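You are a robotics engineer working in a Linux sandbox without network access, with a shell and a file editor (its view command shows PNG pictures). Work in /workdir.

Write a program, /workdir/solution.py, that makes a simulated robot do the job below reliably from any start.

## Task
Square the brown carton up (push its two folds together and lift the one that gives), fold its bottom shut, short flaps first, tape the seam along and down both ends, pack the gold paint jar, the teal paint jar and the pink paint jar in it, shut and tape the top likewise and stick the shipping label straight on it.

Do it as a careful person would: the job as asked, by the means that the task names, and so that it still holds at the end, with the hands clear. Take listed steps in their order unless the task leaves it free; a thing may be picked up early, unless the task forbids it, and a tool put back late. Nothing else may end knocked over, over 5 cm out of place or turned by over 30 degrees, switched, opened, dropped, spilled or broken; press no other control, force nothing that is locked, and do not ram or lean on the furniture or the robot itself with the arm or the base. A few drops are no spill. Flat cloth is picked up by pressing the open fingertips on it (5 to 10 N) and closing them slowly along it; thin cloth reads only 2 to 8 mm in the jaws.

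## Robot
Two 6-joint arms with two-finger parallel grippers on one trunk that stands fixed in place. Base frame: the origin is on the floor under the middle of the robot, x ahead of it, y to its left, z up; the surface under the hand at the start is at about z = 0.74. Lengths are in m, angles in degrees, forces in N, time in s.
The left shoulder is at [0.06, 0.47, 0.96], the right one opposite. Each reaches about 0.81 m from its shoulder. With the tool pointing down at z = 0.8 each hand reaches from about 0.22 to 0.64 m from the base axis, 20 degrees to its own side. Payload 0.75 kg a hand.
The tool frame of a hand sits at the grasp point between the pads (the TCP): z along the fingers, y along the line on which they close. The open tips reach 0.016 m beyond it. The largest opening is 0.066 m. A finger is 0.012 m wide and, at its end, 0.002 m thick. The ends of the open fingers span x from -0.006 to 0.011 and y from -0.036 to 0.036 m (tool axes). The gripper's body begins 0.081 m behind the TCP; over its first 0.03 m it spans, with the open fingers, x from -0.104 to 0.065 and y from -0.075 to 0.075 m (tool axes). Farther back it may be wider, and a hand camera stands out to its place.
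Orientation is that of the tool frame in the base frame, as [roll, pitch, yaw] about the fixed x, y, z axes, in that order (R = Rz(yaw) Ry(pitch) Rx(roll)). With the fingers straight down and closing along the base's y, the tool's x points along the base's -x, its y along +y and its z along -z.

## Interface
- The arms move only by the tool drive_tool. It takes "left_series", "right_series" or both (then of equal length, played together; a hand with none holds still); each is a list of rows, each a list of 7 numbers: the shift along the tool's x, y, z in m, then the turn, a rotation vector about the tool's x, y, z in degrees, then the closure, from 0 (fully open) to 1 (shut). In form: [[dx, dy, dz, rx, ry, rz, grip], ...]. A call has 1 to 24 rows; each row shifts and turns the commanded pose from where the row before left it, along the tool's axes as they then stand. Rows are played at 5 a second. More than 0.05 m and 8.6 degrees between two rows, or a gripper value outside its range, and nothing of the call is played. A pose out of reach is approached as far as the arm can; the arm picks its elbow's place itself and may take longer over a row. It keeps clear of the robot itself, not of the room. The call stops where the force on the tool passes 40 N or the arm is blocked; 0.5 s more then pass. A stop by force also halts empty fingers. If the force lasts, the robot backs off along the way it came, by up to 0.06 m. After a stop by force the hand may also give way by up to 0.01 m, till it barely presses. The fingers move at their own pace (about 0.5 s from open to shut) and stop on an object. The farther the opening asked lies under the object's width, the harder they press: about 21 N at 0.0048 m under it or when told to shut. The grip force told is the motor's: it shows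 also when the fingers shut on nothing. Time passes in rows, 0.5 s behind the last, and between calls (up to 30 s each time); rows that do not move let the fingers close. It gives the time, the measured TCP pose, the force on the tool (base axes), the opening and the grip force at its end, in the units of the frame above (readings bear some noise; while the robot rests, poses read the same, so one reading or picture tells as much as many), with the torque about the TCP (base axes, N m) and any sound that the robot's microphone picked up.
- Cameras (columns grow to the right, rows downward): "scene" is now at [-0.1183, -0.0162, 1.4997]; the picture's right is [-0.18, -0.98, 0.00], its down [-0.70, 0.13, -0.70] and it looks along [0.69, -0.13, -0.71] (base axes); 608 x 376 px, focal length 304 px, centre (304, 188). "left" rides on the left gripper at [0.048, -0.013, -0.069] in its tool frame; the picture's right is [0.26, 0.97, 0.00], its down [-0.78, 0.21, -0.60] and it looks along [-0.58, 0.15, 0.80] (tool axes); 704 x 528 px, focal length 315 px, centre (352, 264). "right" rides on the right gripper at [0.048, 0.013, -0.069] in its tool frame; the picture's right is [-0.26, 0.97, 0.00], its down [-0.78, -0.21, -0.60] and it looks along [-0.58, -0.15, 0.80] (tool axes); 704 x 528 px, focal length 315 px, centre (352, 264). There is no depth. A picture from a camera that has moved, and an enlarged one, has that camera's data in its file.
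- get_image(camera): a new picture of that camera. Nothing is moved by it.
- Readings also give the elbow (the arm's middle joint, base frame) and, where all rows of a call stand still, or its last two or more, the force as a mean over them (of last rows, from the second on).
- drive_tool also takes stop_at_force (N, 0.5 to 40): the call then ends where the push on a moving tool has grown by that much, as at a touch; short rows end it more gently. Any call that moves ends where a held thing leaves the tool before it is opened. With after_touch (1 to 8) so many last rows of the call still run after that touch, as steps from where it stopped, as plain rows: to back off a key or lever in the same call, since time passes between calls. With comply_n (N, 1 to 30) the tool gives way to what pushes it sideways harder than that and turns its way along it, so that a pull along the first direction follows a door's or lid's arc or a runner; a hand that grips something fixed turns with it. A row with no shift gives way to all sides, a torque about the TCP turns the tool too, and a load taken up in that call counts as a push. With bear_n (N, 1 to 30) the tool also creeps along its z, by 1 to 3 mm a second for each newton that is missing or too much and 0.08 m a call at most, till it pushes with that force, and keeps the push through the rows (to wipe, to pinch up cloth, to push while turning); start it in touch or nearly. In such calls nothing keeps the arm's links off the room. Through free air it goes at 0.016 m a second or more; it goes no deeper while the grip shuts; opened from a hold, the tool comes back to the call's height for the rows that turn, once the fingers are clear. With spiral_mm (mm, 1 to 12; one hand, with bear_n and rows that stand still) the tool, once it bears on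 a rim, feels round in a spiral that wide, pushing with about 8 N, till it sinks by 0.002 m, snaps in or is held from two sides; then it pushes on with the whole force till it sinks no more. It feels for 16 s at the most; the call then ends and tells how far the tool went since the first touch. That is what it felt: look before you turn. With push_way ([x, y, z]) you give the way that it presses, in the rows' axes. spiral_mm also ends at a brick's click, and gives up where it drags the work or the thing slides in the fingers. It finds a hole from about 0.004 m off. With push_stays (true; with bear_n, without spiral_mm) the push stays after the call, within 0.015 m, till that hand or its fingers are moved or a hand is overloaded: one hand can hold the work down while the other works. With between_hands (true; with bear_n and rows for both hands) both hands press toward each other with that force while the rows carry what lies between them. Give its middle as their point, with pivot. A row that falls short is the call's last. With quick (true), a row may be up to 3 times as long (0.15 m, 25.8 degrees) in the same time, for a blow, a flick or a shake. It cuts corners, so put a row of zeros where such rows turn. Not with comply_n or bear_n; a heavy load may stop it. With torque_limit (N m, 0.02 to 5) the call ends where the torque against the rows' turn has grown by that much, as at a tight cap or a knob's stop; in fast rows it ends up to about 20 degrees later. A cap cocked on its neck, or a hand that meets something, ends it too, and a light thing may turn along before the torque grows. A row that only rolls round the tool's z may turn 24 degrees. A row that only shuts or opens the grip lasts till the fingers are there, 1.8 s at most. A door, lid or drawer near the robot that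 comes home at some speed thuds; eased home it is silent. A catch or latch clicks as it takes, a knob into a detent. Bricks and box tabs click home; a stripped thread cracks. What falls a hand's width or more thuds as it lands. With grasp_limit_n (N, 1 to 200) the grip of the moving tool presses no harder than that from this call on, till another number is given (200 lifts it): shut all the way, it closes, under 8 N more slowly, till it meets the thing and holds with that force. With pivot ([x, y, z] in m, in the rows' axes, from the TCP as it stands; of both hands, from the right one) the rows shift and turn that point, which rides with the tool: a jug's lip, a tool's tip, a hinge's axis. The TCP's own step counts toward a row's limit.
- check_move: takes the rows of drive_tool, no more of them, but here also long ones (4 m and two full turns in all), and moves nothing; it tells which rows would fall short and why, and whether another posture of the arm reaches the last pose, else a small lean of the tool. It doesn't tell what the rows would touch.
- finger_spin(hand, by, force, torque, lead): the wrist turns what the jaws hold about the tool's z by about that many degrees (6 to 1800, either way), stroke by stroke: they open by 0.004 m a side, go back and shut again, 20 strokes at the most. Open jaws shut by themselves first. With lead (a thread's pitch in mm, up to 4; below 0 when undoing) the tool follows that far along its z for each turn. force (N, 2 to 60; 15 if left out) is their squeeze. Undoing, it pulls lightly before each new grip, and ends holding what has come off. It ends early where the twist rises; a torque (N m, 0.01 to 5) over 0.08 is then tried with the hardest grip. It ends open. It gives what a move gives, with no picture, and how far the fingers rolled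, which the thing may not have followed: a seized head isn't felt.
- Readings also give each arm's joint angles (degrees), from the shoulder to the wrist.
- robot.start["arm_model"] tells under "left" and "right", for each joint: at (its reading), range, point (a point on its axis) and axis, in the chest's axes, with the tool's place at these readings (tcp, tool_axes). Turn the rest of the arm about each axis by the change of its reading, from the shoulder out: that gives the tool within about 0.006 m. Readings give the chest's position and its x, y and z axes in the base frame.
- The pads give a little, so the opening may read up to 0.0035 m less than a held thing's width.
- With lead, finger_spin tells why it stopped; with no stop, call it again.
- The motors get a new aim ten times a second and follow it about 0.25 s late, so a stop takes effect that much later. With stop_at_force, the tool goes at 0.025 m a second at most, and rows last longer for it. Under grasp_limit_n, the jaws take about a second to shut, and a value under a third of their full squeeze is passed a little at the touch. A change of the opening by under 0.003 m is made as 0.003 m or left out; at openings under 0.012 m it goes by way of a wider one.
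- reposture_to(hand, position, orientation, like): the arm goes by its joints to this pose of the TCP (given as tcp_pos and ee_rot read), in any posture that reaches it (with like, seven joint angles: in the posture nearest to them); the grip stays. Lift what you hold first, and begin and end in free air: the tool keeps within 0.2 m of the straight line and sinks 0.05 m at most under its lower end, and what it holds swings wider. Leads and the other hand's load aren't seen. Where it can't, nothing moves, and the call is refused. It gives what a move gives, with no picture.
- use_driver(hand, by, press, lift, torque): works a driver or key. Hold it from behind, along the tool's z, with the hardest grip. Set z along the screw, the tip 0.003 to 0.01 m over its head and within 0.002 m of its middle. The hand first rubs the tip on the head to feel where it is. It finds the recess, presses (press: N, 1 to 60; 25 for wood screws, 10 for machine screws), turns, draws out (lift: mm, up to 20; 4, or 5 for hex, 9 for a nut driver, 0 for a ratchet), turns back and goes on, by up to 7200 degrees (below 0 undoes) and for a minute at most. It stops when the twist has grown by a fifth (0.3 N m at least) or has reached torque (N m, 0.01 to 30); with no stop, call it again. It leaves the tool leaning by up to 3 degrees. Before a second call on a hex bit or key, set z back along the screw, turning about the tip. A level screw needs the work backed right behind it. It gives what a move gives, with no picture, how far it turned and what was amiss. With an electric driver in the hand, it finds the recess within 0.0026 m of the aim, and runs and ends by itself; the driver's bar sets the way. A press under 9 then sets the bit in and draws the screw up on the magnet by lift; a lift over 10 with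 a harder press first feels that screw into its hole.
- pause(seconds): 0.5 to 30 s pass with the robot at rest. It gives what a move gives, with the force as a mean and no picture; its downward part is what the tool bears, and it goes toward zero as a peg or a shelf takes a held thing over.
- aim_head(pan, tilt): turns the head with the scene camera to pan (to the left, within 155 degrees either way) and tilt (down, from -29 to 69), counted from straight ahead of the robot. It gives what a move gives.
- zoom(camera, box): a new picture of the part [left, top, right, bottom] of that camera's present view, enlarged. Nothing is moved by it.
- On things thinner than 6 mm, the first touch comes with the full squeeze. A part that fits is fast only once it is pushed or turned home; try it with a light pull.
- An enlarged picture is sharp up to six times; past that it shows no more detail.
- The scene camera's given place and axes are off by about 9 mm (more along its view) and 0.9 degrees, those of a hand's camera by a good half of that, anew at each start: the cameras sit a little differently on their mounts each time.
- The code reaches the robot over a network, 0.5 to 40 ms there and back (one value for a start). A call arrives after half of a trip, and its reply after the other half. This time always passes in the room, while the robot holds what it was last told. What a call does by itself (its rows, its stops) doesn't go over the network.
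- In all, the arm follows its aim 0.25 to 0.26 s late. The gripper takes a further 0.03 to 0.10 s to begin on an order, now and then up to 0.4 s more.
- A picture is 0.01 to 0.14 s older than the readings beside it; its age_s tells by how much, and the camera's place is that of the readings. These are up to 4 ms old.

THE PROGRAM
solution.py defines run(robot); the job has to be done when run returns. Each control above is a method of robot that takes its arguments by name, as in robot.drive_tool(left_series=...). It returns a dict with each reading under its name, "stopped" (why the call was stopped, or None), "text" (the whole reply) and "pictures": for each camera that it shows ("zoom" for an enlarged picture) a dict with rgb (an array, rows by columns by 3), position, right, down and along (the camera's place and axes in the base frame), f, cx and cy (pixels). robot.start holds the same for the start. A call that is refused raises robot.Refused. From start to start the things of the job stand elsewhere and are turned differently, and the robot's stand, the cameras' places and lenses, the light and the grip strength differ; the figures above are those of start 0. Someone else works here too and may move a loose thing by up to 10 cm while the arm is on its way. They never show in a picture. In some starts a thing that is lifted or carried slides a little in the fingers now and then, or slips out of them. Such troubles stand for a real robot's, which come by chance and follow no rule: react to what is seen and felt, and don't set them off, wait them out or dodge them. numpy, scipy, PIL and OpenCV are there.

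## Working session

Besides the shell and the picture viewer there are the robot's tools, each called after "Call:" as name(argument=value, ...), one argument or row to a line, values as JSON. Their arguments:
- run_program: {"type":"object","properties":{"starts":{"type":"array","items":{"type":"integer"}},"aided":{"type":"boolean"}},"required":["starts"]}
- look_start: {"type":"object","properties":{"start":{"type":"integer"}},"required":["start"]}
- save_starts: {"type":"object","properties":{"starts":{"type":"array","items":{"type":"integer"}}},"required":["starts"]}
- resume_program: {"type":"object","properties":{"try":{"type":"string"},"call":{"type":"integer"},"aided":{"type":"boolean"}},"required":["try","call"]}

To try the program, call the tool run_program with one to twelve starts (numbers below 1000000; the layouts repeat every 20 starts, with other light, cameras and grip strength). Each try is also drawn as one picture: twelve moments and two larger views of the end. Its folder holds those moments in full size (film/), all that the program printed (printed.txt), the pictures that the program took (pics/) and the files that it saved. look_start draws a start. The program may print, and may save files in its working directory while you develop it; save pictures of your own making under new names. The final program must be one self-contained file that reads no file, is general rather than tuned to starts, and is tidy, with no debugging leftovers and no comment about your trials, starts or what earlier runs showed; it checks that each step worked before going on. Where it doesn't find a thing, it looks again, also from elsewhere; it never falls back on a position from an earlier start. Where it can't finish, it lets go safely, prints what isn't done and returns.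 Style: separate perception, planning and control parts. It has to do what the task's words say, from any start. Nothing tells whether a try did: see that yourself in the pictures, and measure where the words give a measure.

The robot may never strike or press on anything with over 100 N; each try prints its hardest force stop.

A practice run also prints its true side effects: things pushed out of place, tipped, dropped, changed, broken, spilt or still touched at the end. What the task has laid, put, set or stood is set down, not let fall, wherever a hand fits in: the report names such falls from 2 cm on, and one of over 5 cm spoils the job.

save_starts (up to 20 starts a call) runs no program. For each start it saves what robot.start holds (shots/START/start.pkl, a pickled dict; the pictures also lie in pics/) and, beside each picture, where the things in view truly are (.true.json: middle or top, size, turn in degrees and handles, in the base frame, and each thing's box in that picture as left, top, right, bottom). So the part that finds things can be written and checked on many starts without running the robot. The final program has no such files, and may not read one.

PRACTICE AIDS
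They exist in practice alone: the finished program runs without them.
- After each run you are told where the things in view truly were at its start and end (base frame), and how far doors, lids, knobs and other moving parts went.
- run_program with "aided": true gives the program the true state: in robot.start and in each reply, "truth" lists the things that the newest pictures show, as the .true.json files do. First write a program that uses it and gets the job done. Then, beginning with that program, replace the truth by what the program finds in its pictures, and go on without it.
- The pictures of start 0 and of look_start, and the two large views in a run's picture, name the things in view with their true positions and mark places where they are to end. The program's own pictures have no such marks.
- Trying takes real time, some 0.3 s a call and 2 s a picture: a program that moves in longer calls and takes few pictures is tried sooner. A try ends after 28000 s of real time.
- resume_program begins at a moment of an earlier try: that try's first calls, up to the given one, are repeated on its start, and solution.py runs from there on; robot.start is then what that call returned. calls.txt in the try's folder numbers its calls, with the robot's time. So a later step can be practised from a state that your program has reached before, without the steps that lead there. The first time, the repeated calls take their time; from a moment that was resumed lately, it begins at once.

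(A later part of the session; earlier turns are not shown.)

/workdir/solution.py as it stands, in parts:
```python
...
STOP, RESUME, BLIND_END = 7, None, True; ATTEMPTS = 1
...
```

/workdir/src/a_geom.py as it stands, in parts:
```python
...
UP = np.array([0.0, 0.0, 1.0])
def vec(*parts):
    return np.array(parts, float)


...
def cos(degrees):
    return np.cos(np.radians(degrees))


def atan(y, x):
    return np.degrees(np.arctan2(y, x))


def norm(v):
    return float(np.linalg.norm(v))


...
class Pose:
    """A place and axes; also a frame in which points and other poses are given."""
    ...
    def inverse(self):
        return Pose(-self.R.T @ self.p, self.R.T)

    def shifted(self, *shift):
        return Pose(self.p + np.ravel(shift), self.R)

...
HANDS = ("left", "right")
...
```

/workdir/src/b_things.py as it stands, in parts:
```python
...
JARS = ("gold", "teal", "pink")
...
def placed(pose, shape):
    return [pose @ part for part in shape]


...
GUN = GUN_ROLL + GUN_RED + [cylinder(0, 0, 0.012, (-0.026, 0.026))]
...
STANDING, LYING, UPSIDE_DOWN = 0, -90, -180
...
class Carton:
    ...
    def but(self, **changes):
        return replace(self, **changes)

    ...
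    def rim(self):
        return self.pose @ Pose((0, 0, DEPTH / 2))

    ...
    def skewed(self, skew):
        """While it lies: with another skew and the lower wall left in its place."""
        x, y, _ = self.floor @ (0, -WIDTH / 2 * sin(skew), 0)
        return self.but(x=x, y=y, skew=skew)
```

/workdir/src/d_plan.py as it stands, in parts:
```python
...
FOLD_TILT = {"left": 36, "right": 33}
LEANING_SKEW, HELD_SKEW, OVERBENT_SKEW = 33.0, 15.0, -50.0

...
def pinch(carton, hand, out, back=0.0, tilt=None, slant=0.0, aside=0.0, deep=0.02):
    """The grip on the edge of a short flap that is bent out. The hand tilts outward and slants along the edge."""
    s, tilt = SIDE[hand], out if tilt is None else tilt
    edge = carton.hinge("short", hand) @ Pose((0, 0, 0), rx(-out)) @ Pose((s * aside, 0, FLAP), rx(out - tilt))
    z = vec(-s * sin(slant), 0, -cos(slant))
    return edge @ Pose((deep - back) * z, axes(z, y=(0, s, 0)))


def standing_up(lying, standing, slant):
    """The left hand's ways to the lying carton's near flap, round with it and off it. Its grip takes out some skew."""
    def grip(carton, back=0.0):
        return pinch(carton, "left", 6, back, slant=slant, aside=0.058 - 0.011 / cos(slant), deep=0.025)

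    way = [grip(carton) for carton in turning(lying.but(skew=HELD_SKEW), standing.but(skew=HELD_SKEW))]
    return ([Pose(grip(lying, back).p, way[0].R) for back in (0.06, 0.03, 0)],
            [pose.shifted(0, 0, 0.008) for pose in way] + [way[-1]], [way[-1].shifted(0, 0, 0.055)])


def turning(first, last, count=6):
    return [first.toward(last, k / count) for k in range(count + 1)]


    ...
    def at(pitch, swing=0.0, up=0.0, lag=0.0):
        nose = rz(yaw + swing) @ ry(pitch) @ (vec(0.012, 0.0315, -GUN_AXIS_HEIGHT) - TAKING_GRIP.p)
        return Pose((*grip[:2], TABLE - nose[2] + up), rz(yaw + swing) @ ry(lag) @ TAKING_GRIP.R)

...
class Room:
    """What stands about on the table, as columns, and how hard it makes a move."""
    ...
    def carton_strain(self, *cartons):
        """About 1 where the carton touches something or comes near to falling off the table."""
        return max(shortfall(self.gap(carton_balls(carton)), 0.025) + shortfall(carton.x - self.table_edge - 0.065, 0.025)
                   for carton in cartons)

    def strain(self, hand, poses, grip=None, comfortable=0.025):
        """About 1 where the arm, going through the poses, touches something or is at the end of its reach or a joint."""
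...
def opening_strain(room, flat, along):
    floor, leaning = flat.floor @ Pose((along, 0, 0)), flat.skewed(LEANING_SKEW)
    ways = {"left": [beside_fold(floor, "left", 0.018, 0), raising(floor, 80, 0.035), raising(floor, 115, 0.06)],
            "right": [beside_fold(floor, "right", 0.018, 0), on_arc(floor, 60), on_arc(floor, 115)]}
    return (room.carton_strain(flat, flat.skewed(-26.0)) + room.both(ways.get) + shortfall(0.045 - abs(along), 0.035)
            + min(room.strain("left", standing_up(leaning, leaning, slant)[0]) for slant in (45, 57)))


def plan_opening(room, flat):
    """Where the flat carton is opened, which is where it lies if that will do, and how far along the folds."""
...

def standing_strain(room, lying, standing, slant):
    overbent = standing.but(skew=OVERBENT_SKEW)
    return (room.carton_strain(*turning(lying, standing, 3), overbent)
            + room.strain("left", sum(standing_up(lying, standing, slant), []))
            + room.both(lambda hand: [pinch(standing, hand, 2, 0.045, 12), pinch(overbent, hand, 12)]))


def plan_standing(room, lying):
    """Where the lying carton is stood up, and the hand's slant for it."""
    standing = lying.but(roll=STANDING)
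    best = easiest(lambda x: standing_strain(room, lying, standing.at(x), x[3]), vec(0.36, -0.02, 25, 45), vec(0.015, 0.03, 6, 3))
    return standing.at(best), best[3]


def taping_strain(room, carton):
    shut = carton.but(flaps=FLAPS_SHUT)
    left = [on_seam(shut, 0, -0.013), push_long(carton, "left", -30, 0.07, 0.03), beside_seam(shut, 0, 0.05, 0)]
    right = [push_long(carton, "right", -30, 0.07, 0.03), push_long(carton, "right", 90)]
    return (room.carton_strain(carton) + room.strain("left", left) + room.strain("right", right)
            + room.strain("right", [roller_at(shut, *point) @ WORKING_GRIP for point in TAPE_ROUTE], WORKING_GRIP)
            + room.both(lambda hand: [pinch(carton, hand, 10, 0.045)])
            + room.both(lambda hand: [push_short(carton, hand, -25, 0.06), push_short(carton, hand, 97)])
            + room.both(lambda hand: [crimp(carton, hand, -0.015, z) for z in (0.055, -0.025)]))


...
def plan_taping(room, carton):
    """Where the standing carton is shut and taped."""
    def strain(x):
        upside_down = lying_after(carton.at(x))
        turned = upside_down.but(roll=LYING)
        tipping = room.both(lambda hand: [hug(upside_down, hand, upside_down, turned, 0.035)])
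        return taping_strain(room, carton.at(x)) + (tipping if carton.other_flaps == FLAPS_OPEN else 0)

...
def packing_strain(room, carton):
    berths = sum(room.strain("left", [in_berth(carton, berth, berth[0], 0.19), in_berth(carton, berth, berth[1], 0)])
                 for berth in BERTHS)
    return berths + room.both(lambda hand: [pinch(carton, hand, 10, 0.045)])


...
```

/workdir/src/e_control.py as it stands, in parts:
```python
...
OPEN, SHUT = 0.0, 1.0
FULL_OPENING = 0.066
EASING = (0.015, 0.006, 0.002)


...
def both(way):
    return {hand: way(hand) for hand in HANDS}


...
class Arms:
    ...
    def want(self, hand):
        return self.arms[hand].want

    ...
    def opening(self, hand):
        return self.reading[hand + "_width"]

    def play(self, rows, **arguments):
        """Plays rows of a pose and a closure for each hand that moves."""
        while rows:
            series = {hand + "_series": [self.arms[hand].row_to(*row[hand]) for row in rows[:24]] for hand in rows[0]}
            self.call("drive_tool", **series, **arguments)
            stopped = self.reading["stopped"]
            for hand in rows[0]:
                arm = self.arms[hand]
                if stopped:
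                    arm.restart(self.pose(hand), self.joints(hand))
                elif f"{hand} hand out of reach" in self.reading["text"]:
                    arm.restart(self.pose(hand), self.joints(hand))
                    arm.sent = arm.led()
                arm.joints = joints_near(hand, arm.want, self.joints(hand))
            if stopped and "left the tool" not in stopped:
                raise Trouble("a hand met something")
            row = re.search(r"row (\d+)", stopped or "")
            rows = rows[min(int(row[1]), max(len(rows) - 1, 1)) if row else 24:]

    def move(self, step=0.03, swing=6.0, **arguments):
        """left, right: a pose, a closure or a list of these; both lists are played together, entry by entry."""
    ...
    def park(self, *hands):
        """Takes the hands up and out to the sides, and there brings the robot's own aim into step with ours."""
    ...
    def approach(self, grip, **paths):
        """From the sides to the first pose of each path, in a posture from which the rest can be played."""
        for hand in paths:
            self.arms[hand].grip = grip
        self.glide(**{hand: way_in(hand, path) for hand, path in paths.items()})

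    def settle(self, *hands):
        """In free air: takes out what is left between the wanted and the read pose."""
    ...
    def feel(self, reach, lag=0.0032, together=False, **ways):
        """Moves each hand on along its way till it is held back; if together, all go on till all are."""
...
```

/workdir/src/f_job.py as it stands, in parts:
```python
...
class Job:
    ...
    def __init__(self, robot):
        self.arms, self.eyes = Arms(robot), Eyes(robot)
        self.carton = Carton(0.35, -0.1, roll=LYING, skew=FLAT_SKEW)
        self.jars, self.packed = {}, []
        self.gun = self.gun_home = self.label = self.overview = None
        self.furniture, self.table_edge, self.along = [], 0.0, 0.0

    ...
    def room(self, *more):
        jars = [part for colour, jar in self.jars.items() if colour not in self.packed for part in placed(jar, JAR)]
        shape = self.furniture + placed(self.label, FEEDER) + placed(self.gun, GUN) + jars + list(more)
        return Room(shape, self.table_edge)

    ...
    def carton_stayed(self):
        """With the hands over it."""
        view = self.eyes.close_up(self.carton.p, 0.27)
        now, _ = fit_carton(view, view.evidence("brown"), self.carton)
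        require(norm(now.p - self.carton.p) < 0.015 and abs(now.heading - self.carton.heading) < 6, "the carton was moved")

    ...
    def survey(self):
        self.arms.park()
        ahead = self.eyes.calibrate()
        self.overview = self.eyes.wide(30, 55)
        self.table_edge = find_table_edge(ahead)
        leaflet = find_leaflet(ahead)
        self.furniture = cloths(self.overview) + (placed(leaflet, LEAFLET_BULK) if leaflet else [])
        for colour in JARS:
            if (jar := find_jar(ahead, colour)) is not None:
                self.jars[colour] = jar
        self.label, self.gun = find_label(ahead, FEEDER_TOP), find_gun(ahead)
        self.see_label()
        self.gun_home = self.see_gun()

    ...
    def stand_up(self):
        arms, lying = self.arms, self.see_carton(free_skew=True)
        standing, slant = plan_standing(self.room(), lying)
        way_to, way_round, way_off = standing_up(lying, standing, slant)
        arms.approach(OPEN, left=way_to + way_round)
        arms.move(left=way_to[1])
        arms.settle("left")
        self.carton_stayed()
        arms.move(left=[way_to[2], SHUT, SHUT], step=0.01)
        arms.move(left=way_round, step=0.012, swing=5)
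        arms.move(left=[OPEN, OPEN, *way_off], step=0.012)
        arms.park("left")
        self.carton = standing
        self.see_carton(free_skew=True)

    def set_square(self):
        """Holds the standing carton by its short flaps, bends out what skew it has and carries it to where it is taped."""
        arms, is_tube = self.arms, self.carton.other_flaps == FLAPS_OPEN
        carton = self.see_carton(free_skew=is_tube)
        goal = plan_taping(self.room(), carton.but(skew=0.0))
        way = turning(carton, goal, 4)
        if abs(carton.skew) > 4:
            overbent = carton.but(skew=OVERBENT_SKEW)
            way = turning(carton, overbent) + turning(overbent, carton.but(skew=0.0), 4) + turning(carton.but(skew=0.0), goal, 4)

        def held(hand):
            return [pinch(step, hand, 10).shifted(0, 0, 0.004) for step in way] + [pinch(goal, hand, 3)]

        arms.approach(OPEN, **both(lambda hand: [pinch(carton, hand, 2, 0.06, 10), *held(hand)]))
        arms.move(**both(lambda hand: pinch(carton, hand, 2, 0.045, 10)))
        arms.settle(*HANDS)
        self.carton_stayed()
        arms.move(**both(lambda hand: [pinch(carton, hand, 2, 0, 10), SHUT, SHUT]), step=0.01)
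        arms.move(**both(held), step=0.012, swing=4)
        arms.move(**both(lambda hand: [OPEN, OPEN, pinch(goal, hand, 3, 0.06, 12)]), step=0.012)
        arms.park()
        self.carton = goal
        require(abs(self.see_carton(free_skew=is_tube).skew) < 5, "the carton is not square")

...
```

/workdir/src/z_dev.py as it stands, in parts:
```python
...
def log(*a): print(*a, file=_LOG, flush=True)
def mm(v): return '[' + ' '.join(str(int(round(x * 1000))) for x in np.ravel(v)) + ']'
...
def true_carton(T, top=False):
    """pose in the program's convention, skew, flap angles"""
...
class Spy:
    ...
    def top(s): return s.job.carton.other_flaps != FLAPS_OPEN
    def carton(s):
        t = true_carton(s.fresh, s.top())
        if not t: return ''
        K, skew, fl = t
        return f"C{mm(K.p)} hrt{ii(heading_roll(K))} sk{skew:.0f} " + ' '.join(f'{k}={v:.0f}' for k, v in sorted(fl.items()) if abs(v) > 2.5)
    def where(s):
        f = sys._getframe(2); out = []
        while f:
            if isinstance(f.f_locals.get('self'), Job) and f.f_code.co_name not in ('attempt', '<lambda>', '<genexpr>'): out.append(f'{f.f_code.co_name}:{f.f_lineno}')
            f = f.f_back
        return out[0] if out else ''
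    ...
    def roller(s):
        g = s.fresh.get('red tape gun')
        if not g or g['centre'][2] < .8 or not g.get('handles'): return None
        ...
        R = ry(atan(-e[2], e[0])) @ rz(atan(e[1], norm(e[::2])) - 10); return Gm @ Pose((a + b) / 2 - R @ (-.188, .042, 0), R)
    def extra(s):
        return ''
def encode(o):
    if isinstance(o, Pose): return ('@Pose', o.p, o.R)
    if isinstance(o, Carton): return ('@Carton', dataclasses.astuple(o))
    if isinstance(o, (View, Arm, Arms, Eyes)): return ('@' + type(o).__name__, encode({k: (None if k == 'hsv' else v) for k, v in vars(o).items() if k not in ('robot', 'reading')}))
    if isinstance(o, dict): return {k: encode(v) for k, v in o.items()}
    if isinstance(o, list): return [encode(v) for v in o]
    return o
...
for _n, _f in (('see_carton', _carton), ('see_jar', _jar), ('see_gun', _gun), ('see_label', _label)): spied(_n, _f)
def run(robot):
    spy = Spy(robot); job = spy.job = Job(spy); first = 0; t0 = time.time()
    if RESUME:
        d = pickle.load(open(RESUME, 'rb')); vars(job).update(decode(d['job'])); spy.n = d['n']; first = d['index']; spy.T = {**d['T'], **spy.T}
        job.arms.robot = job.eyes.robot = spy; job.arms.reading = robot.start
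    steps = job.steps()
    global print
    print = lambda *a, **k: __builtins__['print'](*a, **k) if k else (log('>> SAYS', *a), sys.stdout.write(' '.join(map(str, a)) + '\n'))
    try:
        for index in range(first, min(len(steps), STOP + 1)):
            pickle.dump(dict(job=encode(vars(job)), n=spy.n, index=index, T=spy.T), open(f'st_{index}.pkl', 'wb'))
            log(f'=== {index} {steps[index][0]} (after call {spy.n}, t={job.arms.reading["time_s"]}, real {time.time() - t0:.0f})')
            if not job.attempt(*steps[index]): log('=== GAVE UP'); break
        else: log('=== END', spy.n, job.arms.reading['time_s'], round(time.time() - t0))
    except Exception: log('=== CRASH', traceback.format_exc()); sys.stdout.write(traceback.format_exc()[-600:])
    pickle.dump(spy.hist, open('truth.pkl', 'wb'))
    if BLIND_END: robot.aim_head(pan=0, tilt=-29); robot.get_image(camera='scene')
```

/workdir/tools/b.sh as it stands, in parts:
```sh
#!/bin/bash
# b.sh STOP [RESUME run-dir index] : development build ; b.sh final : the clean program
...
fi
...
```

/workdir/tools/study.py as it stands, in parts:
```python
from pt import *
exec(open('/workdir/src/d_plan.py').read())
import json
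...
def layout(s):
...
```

```bash
cd /workdir; python3 - <<'E'
p='/workdir/src/d_plan.py'; s=open(p).read()
a=s.index('def standing_up('); b=s.index('def turning(')
s=s[:a]+'''def by_short_flap(carton, hand, out, back=0.0, tilt=None):
    """The grip by which the standing carton is carried."""
    return pinch(carton, hand, out, back, tilt, slant=0 if hand == "left" else -18)


def standing_up(lying, standing, slant):
    """The left hand's ways to the lying carton's near flap and round with it. Its grip takes out some skew."""
    def grip(carton, out, back=0.0):
        return pinch(carton, "left", out, back, slant=slant, aside=0.058 - 0.011 / cos(slant), deep=0.03)

    cartons = turning(lying.but(skew=HELD_SKEW), standing.but(roll=6))
    return ([grip(lying, 0, back) for back in (0.065, 0.035, 0)],
            [grip(carton, out).shifted(0, 0, up) for carton, out, up in
             zip(cartons, np.linspace(0, 12, 7), (0.01, 0.025, 0.03, 0.03, 0.03, 0.03, 0.025))] + [grip(standing, 6).shifted(0, 0, 0.022)])


'''+s[b:]
s=s.replace('''    overbent = standing.but(skew=OVERBENT_SKEW)
    return (room.carton_strain(*turning(lying, standing, 3), overbent)
            + room.strain("left", sum(standing_up(lying, standing, slant), []))
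            + room.both(lambda hand: [pinch(standing, hand, 2, 0.045, 12), pinch(overbent, hand, 12)]))
''','''    return (room.carton_strain(*turning(lying, standing, 3))
            + room.strain("left", sum(standing_up(lying, standing, slant), [])) + carrying_strain(room, standing))
''')
s=s.replace('''def standing_strain(''','''def carrying_strain(room, carton):
    return room.both(lambda hand: [by_short_flap(carton, hand, 10, 0.045)])


def standing_strain(''')
s=s.replace('''def taping_strain(''','''def plan_overbending(room, carton, skew):
    """Where the carton is bent to that skew."""
    bent = carton.but(skew=skew)
    return bent.at(easiest(lambda x: room.carton_strain(bent.at(x)) + carrying_strain(room, bent.at(x)),
                           vec(0.37, -0.05, 25 + skew / 2), vec(0.015, 0.03, 6)))


def taping_strain(''')
s=s.replace("            + room.both(lambda hand: [pinch(carton, hand, 10, 0.045)])\n","            + carrying_strain(room, carton)\n")
s=s.replace("    return berths + room.both(lambda hand: [pinch(carton, hand, 10, 0.045)])","    return berths + carrying_strain(room, carton)")
open(p,'w').write(s)
p='/workdir/src/f_job.py'; s=open(p).read()
s=s.replace("way_to, way_round, way_off = standing_up(lying, standing, slant)","way_to, way_round = standing_up(lying, standing, slant)")
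s=s.replace('''        arms.move(left=[OPEN, OPEN, *way_off], step=0.012)
''','''        arms.feel(0.05, left=-UP)
        arms.move(left=[OPEN, OPEN, arms.want("left").shifted(0, 0, 0.055)], step=0.012)
''')
a=s.index('        goal = plan_taping(self.room(), carton.but(skew=0.0))'); b=s.index('        arms.park()\n        self.carton = goal')
s=s[:a]+'''        room = self.room()
        goal = plan_taping(room, carton.but(skew=0.0))
        way = turning(carton, goal, 4)
        if abs(carton.skew) > 4:
            self.bend = OVERBENT_SKEW if self.bend is None else self.bend - carton.skew / 1.35
            overbent = plan_overbending(room, carton, self.bend)
            way = turning(carton, overbent) + turning(overbent, goal)

        def held(hand):
            return [by_short_flap(step, hand, 10).shifted(0, 0, 0.004) for step in way] + [by_short_flap(goal, hand, 3)]

        arms.approach(OPEN, **both(lambda hand: [by_short_flap(carton, hand, 2, 0.06, 10), *held(hand)]))
        arms.move(**both(lambda hand: by_short_flap(carton, hand, 2, 0.045, 10)))
        arms.settle(*HANDS)
        self.carton_stayed()
        arms.move(**both(lambda hand: [by_short_flap(carton, hand, 2, 0, 10), SHUT, SHUT]), step=0.01)
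        arms.move(**both(held), step=0.012, swing=4)
        arms.move(**both(lambda hand: [OPEN, OPEN, by_short_flap(goal, hand, 3, 0.06, 12)]), step=0.012)
'''+s[b:]
s=s.replace("self.gun = self.gun_home = self.label = self.overview = None","self.gun = self.gun_home = self.label = self.overview = self.bend = None")
open(p,'w').write(s)
p='/workdir/src/e_control.py'; s=open(p).read()
s=s.replace("rows[:24]] for hand","rows[:MOST_ROWS]] for hand").replace("if row else 24:]","if row else MOST_ROWS:]").replace("FULL_OPENING = 0.066\n","FULL_OPENING = 0.066\nMOST_ROWS = 24\n")
open(p,'w').write(s)
p='/workdir/src/z_dev.py'; s=open(p).read()
s=s.replace('''def run(robot):
''','''def _plan(name):
    old = globals()[name]
    def new(*a, **k):
        t = time.time(); r = old(*a, **k)
        f = lambda x: f'C{mm((x.x, x.y))}h{x.heading:.0f}' if isinstance(x, Carton) else np.round(x, 3).tolist() if isinstance(x, (float, np.ndarray)) else x
        log('>>', name, *map(f, r if isinstance(r, tuple) else [r]), f'strain {_STRAIN[0]:.2f} ({time.time() - t:.0f}s)'); return r
    globals()[name] = new
_STRAIN = [0]; _easiest = easiest
def easiest(strain, *a):
    x = _easiest(strain, *a); _STRAIN[0] = strain(x); return x
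for _n in [n for n in globals() if n.startswith('plan_')]: _plan(_n)
def run(robot):
''')
s=s.replace("    def extra(s):\n        return ''","""    def extra(s):
        G = s.roller() if s.job.arms.opening('right') > .015 and s.where().startswith(('roll', 'lay_tape')) else None
        if G:
            G = s.job.carton.rim.inverse() @ G if not (t := true_carton(s.fresh, s.top())) else (t[0] @ Pose((0, 0, .048))).inverse() @ G; n = G.R[:, 0]
            return f"roller{mm(G.p)} lean{atan(n[0], -n[2]):.0f} side{atan(n[1], norm(n[::2])):.0f}"
        if 'jar' in s.where() and (t := true_carton(s.fresh, s.top())) and s.top():
            return ' '.join(f"{c}{mm(t[0].inverse() @ j['centre'])}t{j['tilt']}" for c in JARS if (j := s.fresh.get(c + ' paint jar')) and norm((t[0].inverse() @ j['centre'])[:2]) < .12)
        return ''""")
open(p,'w').write(s)
E
echo "MOST_ROWS=6" > dev/patch.py
cd tools; cat > g2.py <<'E'
from study import *
r=lambda x:round(float(x),2)
for s in map(int,sys.argv[1:]):
    L=layout(s); room=Room(L['fixed']+placed(L['gun'],GUN),L['edge']); flat=L['flat']; t0=time.time()
    goal,along=plan_opening(room,flat); ly=goal.skewed(37.); st,sl=plan_standing(room,ly); ob=plan_overbending(room,st,-50.)
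    print(s,L['dx'],L['dy'],flat.place,'->','same' if goal is flat else goal.place,r(opening_strain(room,goal,along)),'stand',st.place,sl,r(standing_strain(room,ly,st,sl)),'bent',ob.place,r(room.carton_strain(ob)+carrying_strain(room,ob)))
E
python3 g2.py 0 1 2 3 4 5 6 7 8 9 > /tmp/a.txt & python3 g2.py 10 11 12 13 14 15 16 17 18 19 > /tmp/b.txt; wait; cat /tmp/a.txt /tmp/b.txt; cd ..; ATT=2 tools/b.sh 7 087 6
```

```text
0 0.0 0.0 [ 0.306 -0.272  3.   ] -> [ 0.341 -0.152 -5.   ] 2.98 stand [ 0.36   0.025 34.   ] 52.5 3.87 bent [ 0.37 -0.05  0.  ] 0.0
1 0.05 0.05 [ 0.398 -0.297 -9.   ] -> [  0.385  -0.17  -14.   ] 0.0 stand [ 0.352  0.107 38.5  ] 51.75 0.09 bent [ 0.37 -0.05  0.  ] 0.0
2 0.0 0.05 [ 0.378 -0.25   0.   ] -> [  0.363  -0.17  -16.   ] 1.54 stand [ 0.337  0.1   37.   ] 54.75 0.54 bent [ 0.37 -0.05  0.  ] 0.0
3 0.0 0.2 [  0.353  -0.103 -24.   ] -> [ 0.393 -0.043 -4.   ] 0.25 stand [ 0.36   0.055 44.5  ] 58.5 0.11 bent [ 0.37 -0.05  0.  ] 0.0
4 0.0 0.1 [ 0.345 -0.214 13.   ] -> [ 0.32 -0.13  0.  ] 1.79 stand [ 0.352 -0.005 34.   ] 54.0 4.16 bent [ 0.366 -0.05   0.   ] 0.0
5 0.05 0.05 [ 0.429 -0.238 -4.   ] -> [  0.404  -0.178 -10.   ] 0.01 stand [ 0.349  0.055 26.5  ] 42.0 0.26 bent [ 0.37 -0.05  0.  ] 0.0
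6 0.05 0.05 [ 0.391 -0.262 18.   ] -> [ 0.33 -0.13  0.  ] 1.49 stand [ 0.349 -0.02  37.   ] 53.25 3.95 bent [ 0.37 -0.05  0.  ] 0.0
7 0.0 0.0 [  0.369  -0.238 -10.   ] -> [  0.374  -0.128 -10.   ] 0.69 stand [ 0.341  0.07  41.5  ] 54.75 0.69 bent [ 0.37 -0.05  0.  ] 0.0
8 0.05 0.2 [ 0.413 -0.134 -9.   ] -> [ 0.4   -0.094 -6.   ] 0.0 stand [ 0.36  0.07 44.5 ] 54.75 0.06 bent [ 0.37 -0.05  0.  ] 0.0
9 0.0 0.1 [  0.381  -0.182 -13.   ] -> [ 0.371 -0.182 -9.   ] 0.66 stand [ 0.36  0.04 26.5 ] 41.25 1.38 bent [ 0.37 -0.05  0.  ] 0.0
10 0.1 0.2 [ 0.405 -0.053  2.   ] -> same 0.06 stand [ 0.379  0.055 49.   ] 58.5 0.08 bent [ 0.381 -0.05   0.   ] 0.0
11 0.1 0.15 [ 0.478 -0.15   0.   ] -> [ 0.4  -0.13 -4.  ] 0.0 stand [ 0.379  0.062 44.5  ] 51.0 0.26 bent [ 0.381 -0.05   0.   ] 0.0
12 0.0 0.15 [ 0.331 -0.091 21.   ] -> [ 0.386 -0.101 -7.   ] 0.09 stand [ 0.364  0.077 47.5  ] 58.5 0.12 bent [ 0.37 -0.05  0.  ] 0.0
13 0.1 0.1 [ 0.478 -0.2    0.   ] -> [ 0.44 -0.13  0.  ] 0.0 stand [ 0.379  0.055 28.   ] 39.0 0.19 bent [ 0.381 -0.05   0.   ] 0.0
14 0.0 0.1 [ 0.378 -0.2    0.   ] -> [ 0.328 -0.11   0.   ] 1.39 stand [ 0.326  0.047 32.5  ] 58.5 3.06 bent [ 0.37 -0.05  0.  ] 0.0
15 0.05 0.0 [ 0.371 -0.333 -4.   ] -> [  0.381  -0.193 -12.   ] 0.57 stand [ 0.334  0.04  25.   ] 42.0 0.99 bent [ 0.37 -0.05  0.  ] 0.0
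16 0.05 0.05 [ 0.428 -0.229  4.   ] -> [ 0.32 -0.13  0.  ] 1.86 stand [ 0.315 -0.005 28.   ] 54.0 5.19 bent [ 0.37 -0.05  0.  ] 0.0
17 0 0 [  0.409  -0.198 -11.   ] -> [  0.375  -0.17  -14.   ] 0.0 stand [ 0.352  0.062 40.   ] 50.25 0.41 bent [ 0.37 -0.05  0.  ] 0.0
18 0.1 0.15 [  0.422  -0.185 -10.   ] -> [  0.42  -0.17 -12.  ] 0.0 stand [ 0.379  0.078 32.5  ] 41.25 0.01 bent [ 0.381 -0.05   0.   ] 0.0
19 0 0 [ 0.408 -0.33  -2.   ] -> [  0.388  -0.16  -10.   ] 0.0 stand [ 0.352  0.062 40.   ] 50.25 0.3 bent [ 0.37 -0.05  0.  ] 0.0
=== 6 stand the carton up (after call 90, t=154.2, real 191)
```

```bash
cd /workdir; python3 - <<'E'
p='/workdir/src/d_plan.py'; s=open(p).read()
s=s.replace("    return ([grip(lying, 0, back) for back in (0.065, 0.035, 0)],","    return ([Pose(grip(lying, 0, back).p, grip(cartons[0], 0).R) for back in (0.06, 0.035, 0)],")
open(p,'w').write(s)
E
cd tools; python3 g2.py 0 1 2 3 4 5 6 7 8 9 > /tmp/a.txt & python3 g2.py 10 11 12 13 14 15 16 17 18 19 > /tmp/b.txt; wait; cat /tmp/a.txt /tmp/b.txt | sed -E 's/ bent.*//; s/ +/ /g'; cd ..; ATT=2 tools/b.sh 7 087 6
```

```text
0 0.0 0.0 [ 0.306 -0.272 3. ] -> [ 0.345 -0.2 -6. ] 0.89 stand [ 0.345 0.07 38.5 ] 54.75 1.48
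1 0.05 0.05 [ 0.398 -0.297 -9. ] -> [ 0.4 -0.22 -10. ] 0.0 stand [ 0.345 0.1 29.5 ] 44.25 0.07
2 0.0 0.05 [ 0.378 -0.25 0. ] -> [ 0.34 -0.17 0. ] 0.74 stand [ 0.341 0.04 37. ] 57.0 1.31
3 0.0 0.2 [ 0.353 -0.103 -24. ] -> [ 0.388 -0.043 -4. ] 0.18 stand [ 0.356 0.032 41.5 ] 53.25 0.17
4 0.0 0.1 [ 0.345 -0.214 13. ] -> [ 0.335 -0.15 2. ] 0.87 stand [ 0.364 0.055 49. ] 65.25 0.68
5 0.05 0.05 [ 0.429 -0.238 -4. ] -> [ 0.409 -0.178 -8. ] 0.0 stand [ 0.345 0.07 31. ] 44.25 0.0
6 0.05 0.05 [ 0.391 -0.262 18. ] -> [ 0.365 -0.16 2. ] 0.74 stand [ 0.334 0.13 34. ] 54.75 1.62
7 0.0 0.0 [ 0.369 -0.238 -10. ] -> [ 0.365 -0.2 -8. ] 0.65 stand [ 0.334 0.07 32.5 ] 48.0 1.09
8 0.05 0.2 [ 0.413 -0.134 -9. ] -> [ 0.4 -0.094 -6. ] 0.0 stand [ 0.353 0.055 38.5 ] 51.0 0.01
9 0.0 0.1 [ 0.381 -0.182 -13. ] -> [ 0.371 -0.222 -13. ] 0.17 stand [ 0.349 0.115 37. ] 50.25 0.13
10 0.1 0.2 [ 0.405 -0.053 2. ] -> same 0.02 stand [ 0.379 0.033 43. ] 51.0 0.07
11 0.1 0.15 [ 0.478 -0.15 0. ] -> [ 0.408 -0.13 2. ] 0.0 stand [ 0.375 0.07 40. ] 51.0 0.1
12 0.0 0.15 [ 0.331 -0.091 21. ] -> [ 0.335 -0.091 0. ] 0.74 stand [ 0.367 0.032 50.5 ] 65.25 0.66
13 0.1 0.1 [ 0.478 -0.2 0. ] -> [ 0.45 -0.17 0. ] 0.0 stand [ 0.379 0.078 28. ] 36.75 0.01
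14 0.0 0.1 [ 0.378 -0.2 0. ] -> [ 0.328 -0.15 0. ] 0.76 stand [ 0.33 0.077 32.5 ] 55.5 1.56
15 0.05 0.0 [ 0.371 -0.333 -4. ] -> [ 0.376 -0.213 -12. ] 0.0 stand [ 0.334 0.077 29.5 ] 47.25 0.32
16 0.05 0.05 [ 0.428 -0.229 4. ] -> [ 0.325 -0.17 0. ] 0.9 stand [ 0.322 -0.005 28. ] 49.5 2.49
17 0 0 [ 0.409 -0.198 -11. ] -> [ 0.375 -0.17 -14. ] 0.0 stand [ 0.349 0.062 37. ] 48.75 0.15
18 0.1 0.15 [ 0.422 -0.185 -10. ] -> same 0.15 stand [ 0.379 0.085 31. ] 39.0 0.0
19 0 0 [ 0.408 -0.33 -2. ] -> [ 0.4 -0.22 -10. ] 0.0 stand [ 0.319 0.07 22. ] 41.25 0.17
=== 6 stand the carton up (after call 90, t=154.2, real 191)
```

Call:
resume_program(
  try="runs/087_start10",
  call=90,
  aided=true,
)

```text
start 10: the program ran to its end; ended at 283 s after 94 calls; force stops 0; side effects: none; picture: runs/088_start10/film.png
truly, at the start (base frame, m): brown carton middle [0.402, 0.021, 0.742], turned -88.0 degrees; gold paint jar middle [0.402, 0.213, 0.772], turned -104.0 degrees; brown carton inside top [0.36, 0.02, 0.818], turned -88.0 degrees; teal paint jar middle [0.441, 0.288, 0.772], turned -21.0 degrees; pink paint jar middle [0.544, 0.166, 0.772], turned 41.0 degrees; shipping label middle [0.601, 0.278, 0.815], turned -87.0 degrees; brown carton back bottom flap middle [0.32, -0.131, 0.751], turned to 0.0 degrees (shut 90.0, open 0.0); brown carton back wall middle [0.406, -0.129, 0.751], turned to 178.0 degrees (shut 90.0, open 0.0); brown carton front bottom flap middle [0.316, 0.019, 0.742], turned to 0.0 degrees (shut 90.0, open 0.0); brown carton left bottom flap middle [0.319, 0.054, 0.748], turned to 0.0 degrees (shut 90.0, open 0.0); brown carton left wall middle [0.401, 0.056, 0.748], turned to 2.0 degrees (shut 90.0, open 0.0); brown carton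 back top flap middle [0.492, -0.127, 0.751], turned to 0.0 degrees (shut 90.0, open 0.0); brown carton front top flap middle [0.488, 0.023, 0.742], turned to 0.0 degrees (shut 90.0, open 0.0); brown carton left top flap middle [0.484, 0.058, 0.748], turned to 0.0 degrees (shut 90.0, open 0.0); purple t-shirt middle [0.449, 0.453, 0.761], its own corners (two of the hem, then the upper outer ends) [[0.406, 0.445, 0.745], [0.392, 0.472, 0.742], [0.435, 0.408, 0.741], [0.392, 0.527, 0.741]], the middle of its top edge [0.488, 0.442, 0.746], 27% lying open; label feeder middle [0.627, 0.279, 0.777], turned -87.0 degrees
truly, at the end (base frame, m): brown carton middle [0.335, -0.146, 0.864], turned -38.0 degrees; gold paint jar middle [0.351, 0.62, 0.772], turned -41.0 degrees; brown carton inside top [0.383, -0.086, 0.906], turned -38.0 degrees; teal paint jar middle [0.351, 0.721, 0.772], turned 44.0 degrees; shipping label middle [0.601, 0.278, 0.815], turned -87.0 degrees
truly, parts that move: brown carton back bottom flap turns from 90 (shut) to 0 (open) degrees: 0 at the start, -0.9 to 0 on the way, -0.9 at the end; brown carton back wall turns from 90 (shut) to 0 (open) degrees: 178 at the start, 45 to 178 on the way, 91.7 at the end; brown carton front bottom flap turns from 90 (shut) to 0 (open) degrees: 0 at the start, -1.4 to 0.3 on the way, -1.3 at the end; brown carton left bottom flap turns from 90 (shut) to 0 (open) degrees: 0 at the start, -10.6 to 3.7 on the way, -0.9 at the end; brown carton left wall turns from 90 (shut) to 0 (open) degrees: 2 at the start, 2 to 135 on the way, 88.3 at the end; brown carton back top flap turns from 90 (shut) to 0 (open) degrees: 0 at the start, 0 to 4.7 on the way, 1.5 at the end; brown carton front top flap turns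 from 90 (shut) to 0 (open) degrees: 0 at the start, 0 to 1 on the way, 0.7 at the end; brown carton left top flap turns from 90 (shut) to 0 (open) degrees: 0 at the start, 0 to 0 on the way, 0 at the end
Trying to square the carton: the carton is not square.
```

```bash
cd /workdir; cat > tools/l.sh <<'E'
#!/bin/bash
# l.sh run [step regexp] [grep] : condensed log
cd /workdir; R=$(ls -d runs/$1* | head -1)
awk -v s="^=== (${2:-[0-9]+}) " '/^===/{on=($0~s)||/END|GAVE|CRASH/} on' $R/log.txt | grep -vE "zoom|get_image" | grep -E "${3:-.}" | sed -E 's/ +$//; s/ +/ /g; s/ w(66.0|65.5|0.0)//g' | cut -c1-${W:-230}
E
chmod +x tools/l.sh; tools/l.sh 088 "6|7" "\|\| C|>>|!!|==="
```

```text
=== 6 stand the carton up (after call 90, t=155.3, real 0)
>> saw carton [401 -32] h0.8 roll-90 sk37.1
>> plan_standing C[386 47]h43 51.0 strain 0.09 (1s)
#98 stand_up:1545 |l p[404 174 1091] e[1 0 0] F[-7 10 -5] || C[406 -31 802] hrt[1 -90 0] sk39
#104 stand_up:1549 |l p[302 70 820] e[2 2 2] F[-2 7 10] w18.0 || C[413 -32 804] hrt[4 -90 0] sk37 lbf=4
#105 stand_up:1550 |l p[296 75 872] e[-1 0 -2] F[0 -1 -7] w2.5 || C[401 -46 832] hrt[1 -82 0] sk17
#106 stand_up:1550 |l p[294 78 932] e[-1 0 -3] F[1 0 -7] w2.5 || C[396 -27 861] hrt[6 -67 -2] sk18
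#107 stand_up:1550 |l p[302 87 988] e[0 -1 0] F[-9 13 -5] w2.5 || C[383 -8 882] hrt[12 -45 -2] sk20
#108 stand_up:1550 |l p[320 109 1008] e[2 -1 0] F[6 -5 1] w2.5 || C[368 9 883] hrt[20 -21 -1] sk22 lbf=-4
#109 stand_up:1550 |l p[332 144 992] e[0 0 -2] F[6 -4 0] w2.5 || C[351 23 875] hrt[29 3 4] sk26 lbf=-5
#110 stand_up:1550 |l p[326 136 988] e[-1 -2 3] F[-12 8 2] w2.5 || C[350 23 871] hrt[31 2 4] sk27 btf=5
#111 stand_up:1552 |l p[328 137 1027] e[0 0 -1] F[0 -1 -5] || C[350 21 864] hrt[30 0 0] sk28
#113 stand_up:1553 |l p[389 294 1134] e[1 1 -2] F[14 -3 4] || C[351 21 864] hrt[30 0 0] sk28
>> saw carton [350 19] h30.2 roll0 sk28.1
=== 7 square the carton (after call 118, t=194.6, real 40)
>> saw carton [351 19] h30.2 roll0 sk28.1
>> plan_taping C[378 -88]h52 strain 0.48 (1s)
>> plan_overbending C[385 -50]h0 strain 0.00 (0s)
#124 set_square:1572 |l p[415 274 1094] e[1 1 -3] F[-7 3 -4] |r p[506 -290 1108] e[3 -2 -1] F[-10 -5 -5] || C[350 21 864] hrt[30 0 0] sk28
#125 set_square:1572 |l p[296 128 1041] e[1 3 -3] F[-5 6 -3] |r p[396 -88 1044] e[1 -1 0] F[-8 -10 -5] || C[350 20 864] hrt[30 0 0] sk28
#130 set_square:1576 |l p[294 117 960] e[-2 2 -3] F[-1 3 8] w3.5 |r p[425 -88 961] e[12 -12 -2] F[7 1 8] w3.5 || C[355 14 864] hrt[34 0 0] sk34 rbf=-3
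#131 set_square:1576 |l p[294 117 960] e[-2 2 -3] F[-3 4 8] w3.5 |r p[425 -88 961] e[12 -12 -2] F[9 -1 8] w3.5 || C[355 14 864] hrt[34 0 0] sk35 rbf=-3
#132 set_square:1577 |l p[328 108 964] e[0 2 -1] F[-8 11 -3] w2.7 |r p[412 -125 967] e[3 -3 1] F[10 8 2] w3.0 || C[366 -12 870] hrt[19 0 0] sk-0 lbf=-7 rbf=-5
#133 set_square:1577 |l p[369 76 962] e[0 2 -3] F[-9 14 -4] w3.0 |r p[404 -162 968] e[4 -4 2] F[10 5 -1] w3.0 || C[383 -50 869] hrt[5 0 0] sk-38 lbf=-7 rbf=-5
#134 set_square:1577 |l p[342 51 960] e[1 2 -5] F[8 -12 -1] w3.0 |r p[431 -174 965] e[3 -4 -1] F[-10 -7 -3] w3.0 || C[383 -69 866] hrt[19 0 0] sk-28 lbf=-8 rbf=-4
#135 set_square:1577 |l p[294 7 963] e[0 1 -2] F[-5 13 -4] w3.0 |r p[468 -166 966] e[1 -3 0] F[-12 -7 -4] w3.0 || C[377 -88 868] hrt[46 1 -1] sk-3 lbf=-10 rbf=-5
#136 set_square:1577 |l p[284 -18 960] e[-3 -1 -2] F[-9 17 -5] w2.5 |r p[474 -156 964] e[2 -3 1] F[15 8 1] w2.5 || C[377 -95 865] hrt[55 0 0] sk5 lbf=-4
#137 set_square:1578 |l p[281 -12 1009] e[0 0 0] F[7 -16 4] |r p[467 -169 1010] e[-1 0 2] F[-2 0 -7] w65.8 || C[377 -95 864] hrt[56 0 0] sk6
>> saw carton [376 -96] h56.5 roll0 sk6.8
>> SAYS Trying to square the carton: the carton is not square.
>> saw carton [376 -96] h56.9 roll0 sk7.5
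>> plan_taping C[378 -88]h52 strain 0.48 (1s)
>> plan_overbending C[385 -50]h-3 strain 0.00 (0s)
#157 set_square:1572 |l p[481 293 1132] e[0 0 -1] F[-10 5 -7] |r p[512 -411 1133] e[1 -2 1] F[-11 0 -8] w65.8 || C[377 -95 864] hrt[56 0 0] sk6
#164 set_square:1576 |l p[277 -37 961] e[-6 -1 -1] F[-5 4 4] w3.7 |r p[482 -161 961] e[10 -9 -2] F[10 -2 6] w3.5 || C[380 -103 864] hrt[58 0 0] sk10 lbf=-6
#166 set_square:1577 |l p[298 8 965] e[0 1 0] F[7 -16 0] w2.7 |r p[464 -172 967] e[3 -2 1] F[14 7 2] w2.7 || C[383 -85 870] hrt[40 -1 0] sk-8 lbf=-9 rbf=-6
#167 set_square:1577 |l p[334 42 964] e[0 1 -1] F[6 -12 0] w2.7 |r p[434 -174 967] e[1 -1 1] F[13 7 0] w2.7 || C[386 -69 869] hrt[19 -1 0] sk-29 lbf=-9 rbf=-7
#168 set_square:1577 |l p[375 65 965] e[-7 -2 0] F[-13 11 -4] w3.0 |r p[398 -166 968] e[6 -4 2] F[13 6 2] w4.0 || C[390 -54 870] hrt[-1 -2 0] sk-45 lbf=-8 rbf=-7
#169 set_square:1577 |l p[327 39 966] e[0 1 1] F[-8 11 -4] w2.7 |r p[441 -173 965] e[1 -2 -1] F[-9 -6 -3] w2.7 || C[385 -69 869] hrt[23 0 -1] sk-26 lbf=-10 rbf=-6
#170 set_square:1577 |l p[283 -10 967] e[1 2 2] F[-6 14 -5] w3.0 |r p[479 -160 966] e[2 -2 -1] F[-12 -8 -3] w2.7 || C[382 -88 870] hrt[51 0 -1] sk1 lbf=-11 rbf=-5
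#171 set_square:1577 |l p[287 -16 963] e[-1 1 1] F[-10 16 -4] w2.5 |r p[476 -157 963] e[4 -4 0] F[15 7 1] w2.5 || C[383 -88 866] hrt[51 -1 0] sk1 lbf=-4
#172 set_square:1578 |l p[283 -10 1010] e[1 3 0] F[7 -16 4] |r p[468 -169 1010] e[0 0 2] F[-2 0 -6] w65.8 || C[384 -87 864] hrt[52 0 0] sk2
#174 set_square:1579 |l p[420 127 1091] e[1 0 0] F[12 -12 6] |r p[504 -289 1091] e[-1 0 1] F[13 4 5] w65.8 || C[385 -87 864] hrt[52 0 0] sk2
>> saw carton [384 -88] h52.4 roll0 sk3.0
=== END 182 280.2 159
```

```bash
cd /workdir; python3 - <<'E'
p='/workdir/src/d_plan.py'; s=open(p).read()
s=s.replace("LEANING_SKEW, HELD_SKEW, OVERBENT_SKEW = 33.0, 15.0, -50.0","LEANING_SKEW, HELD_SKEW, HANGING_SKEW, OVERBENT_SKEW = 37.0, 15.0, 26.0, -57.0")
s=s.replace("standing.but(roll=6))","standing)")
s=s.replace('''            [grip(carton, out).shifted(0, 0, up) for carton, out, up in
             zip(cartons, np.linspace(0, 12, 7), (0.01, 0.025, 0.03, 0.03, 0.03, 0.03, 0.025))] + [grip(standing, 6).shifted(0, 0, 0.022)])
''','''            [grip(carton, out).shifted(0, 0, up) for out, (carton, up) in
             enumerate(zip(cartons, (0.01, 0.025, 0.03, 0.03, 0.03, 0.03, 0.022)))])
''')
s=s.replace("standing = lying.but(roll=STANDING)\n    best","standing = lying.but(roll=STANDING, skew=HANGING_SKEW)\n    best")
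open(p,'w').write(s)
p='/workdir/src/f_job.py'; s=open(p).read()
s=s.replace("by_short_flap(carton, hand, 2, 0.06, 10)","by_short_flap(carton, hand, 7, 0.06, 10)").replace("by_short_flap(carton, hand, 2, 0.045, 10)","by_short_flap(carton, hand, 7, 0.045, 10)").replace("by_short_flap(carton, hand, 2, 0, 10)","by_short_flap(carton, hand, 7, 0, 10)")
s=s.replace("[by_short_flap(goal, hand, 3)]","[by_short_flap(goal, hand, 7)]").replace("by_short_flap(goal, hand, 3, 0.06, 12)","by_short_flap(goal, hand, 7, 0.06, 10)")
open(p,'w').write(s)
p='/workdir/src/z_dev.py'; s=open(p).read()
s=s.replace('''        for index in range(first, min(len(steps), STOP + 1)):
            pickle.dump(dict(job=encode(vars(job)), n=spy.n, index=index, T=spy.T), open(f'st_{index}.pkl', 'wb'))
''','''        for index in range(first, min(len(steps), STOP + 1) + 1):
            pickle.dump(dict(job=encode(vars(job)), n=spy.n, index=index, T=spy.T), open(f'st_{index}.pkl', 'wb'))
            if index == min(len(steps), STOP + 1): log(f'=== {index} END (after call {spy.n}, t={job.arms.reading["time_s"]}, real {time.time() - t0:.0f})'); break
''').replace("        else: log('=== END', spy.n, job.arms.reading['time_s'], round(time.time() - t0))\n","")
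open(p,'w').write(s)
E
echo "" > dev/patch.py; ATT=2 tools/b.sh 99 087 6
```

```text
=== 6 stand the carton up (after call 90, t=154.2, real 191)
```

Call:
resume_program(
  try="runs/087_start10",
  call=90,
  aided=true,
)

```text
start 10: the program ran to its end; ended at 380 s after 112 calls; force stops 2, the hardest at 40 N; side effects: none; picture: runs/089_start10/film.png
truly, at the start (base frame, m): brown carton middle [0.402, 0.021, 0.742], turned -88.0 degrees; gold paint jar middle [0.402, 0.213, 0.772], turned -104.0 degrees; brown carton inside top [0.36, 0.02, 0.818], turned -88.0 degrees; teal paint jar middle [0.441, 0.288, 0.772], turned -21.0 degrees; pink paint jar middle [0.544, 0.166, 0.772], turned 41.0 degrees; shipping label middle [0.601, 0.278, 0.815], turned -87.0 degrees; brown carton back bottom flap middle [0.32, -0.131, 0.751], turned to 0.0 degrees (shut 90.0, open 0.0); brown carton back wall middle [0.406, -0.129, 0.751], turned to 178.0 degrees (shut 90.0, open 0.0); brown carton front bottom flap middle [0.316, 0.019, 0.742], turned to 0.0 degrees (shut 90.0, open 0.0); brown carton left bottom flap middle [0.319, 0.054, 0.748], turned to 0.0 degrees (shut 90.0, open 0.0); brown carton left wall middle [0.401, 0.056, 0.748], turned to 2.0 degrees (shut 90.0, open 0.0); brown carton back top flap middle [0.492, -0.127, 0.751], turned to 0.0 degrees (shut 90.0, open 0.0); brown carton front top flap middle [0.488, 0.023, 0.742], turned to 0.0 degrees (shut 90.0, open 0.0); brown carton left top flap middle [0.484, 0.058, 0.748], turned to 0.0 degrees (shut 90.0, open 0.0); purple t-shirt middle [0.449, 0.453, 0.761], its own corners (two of the hem, then the upper outer ends) [[0.406, 0.445, 0.745], [0.392, 0.472,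 0.742], [0.435, 0.408, 0.741], [0.392, 0.527, 0.741]], the middle of its top edge [0.488, 0.442, 0.746], 27% lying open; label feeder middle [0.627, 0.279, 0.777], turned -87.0 degrees
truly, at the end (base frame, m): brown carton middle [0.401, -0.18, 0.864], turned -8.0 degrees; brown carton inside top [0.411, -0.103, 0.906], turned -8.0 degrees; shipping label middle [0.601, 0.278, 0.815], turned -87.0 degrees
truly, parts that move: brown carton back bottom flap turns from 90 (shut) to 0 (open) degrees: 0 at the start, -4 to 7.8 on the way, -1.4 at the end; brown carton back wall turns from 90 (shut) to 0 (open) degrees: 178 at the start, 60.6 to 178 on the way, 98.6 at the end; brown carton front bottom flap turns from 90 (shut) to 0 (open) degrees: 0 at the start, -1.4 to 1.5 on the way, -1 at the end; brown carton left bottom flap turns from 90 (shut) to 0 (open) degrees: 0 at the start, -10 to 5.5 on the way, 1.4 at the end; brown carton left wall turns from 90 (shut) to 0 (open) degrees: 2 at the start, 2 to 119.4 on the way, 81.4 at the end; brown carton back top flap turns from 90 (shut) to 0 (open) degrees: 0 at the start, -1.1 to 0.8 on the way, 0.3 at the end; brown carton front top flap turns from 90 (shut) to 0 (open) degrees: 0 at the start, -1.4 to 1.5 on the way, 0.7 at the end; brown carton left top flap turns from 90 (shut) to 0 (open) degrees: 0 at the start, 0 to 0 on the way, -0 at the end
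Trying to square the carton: the carton is not square.
Trying to fold the bottom's short flaps: a hand met something.
Trying to fold the bottom's short flaps: a hand met something.
```

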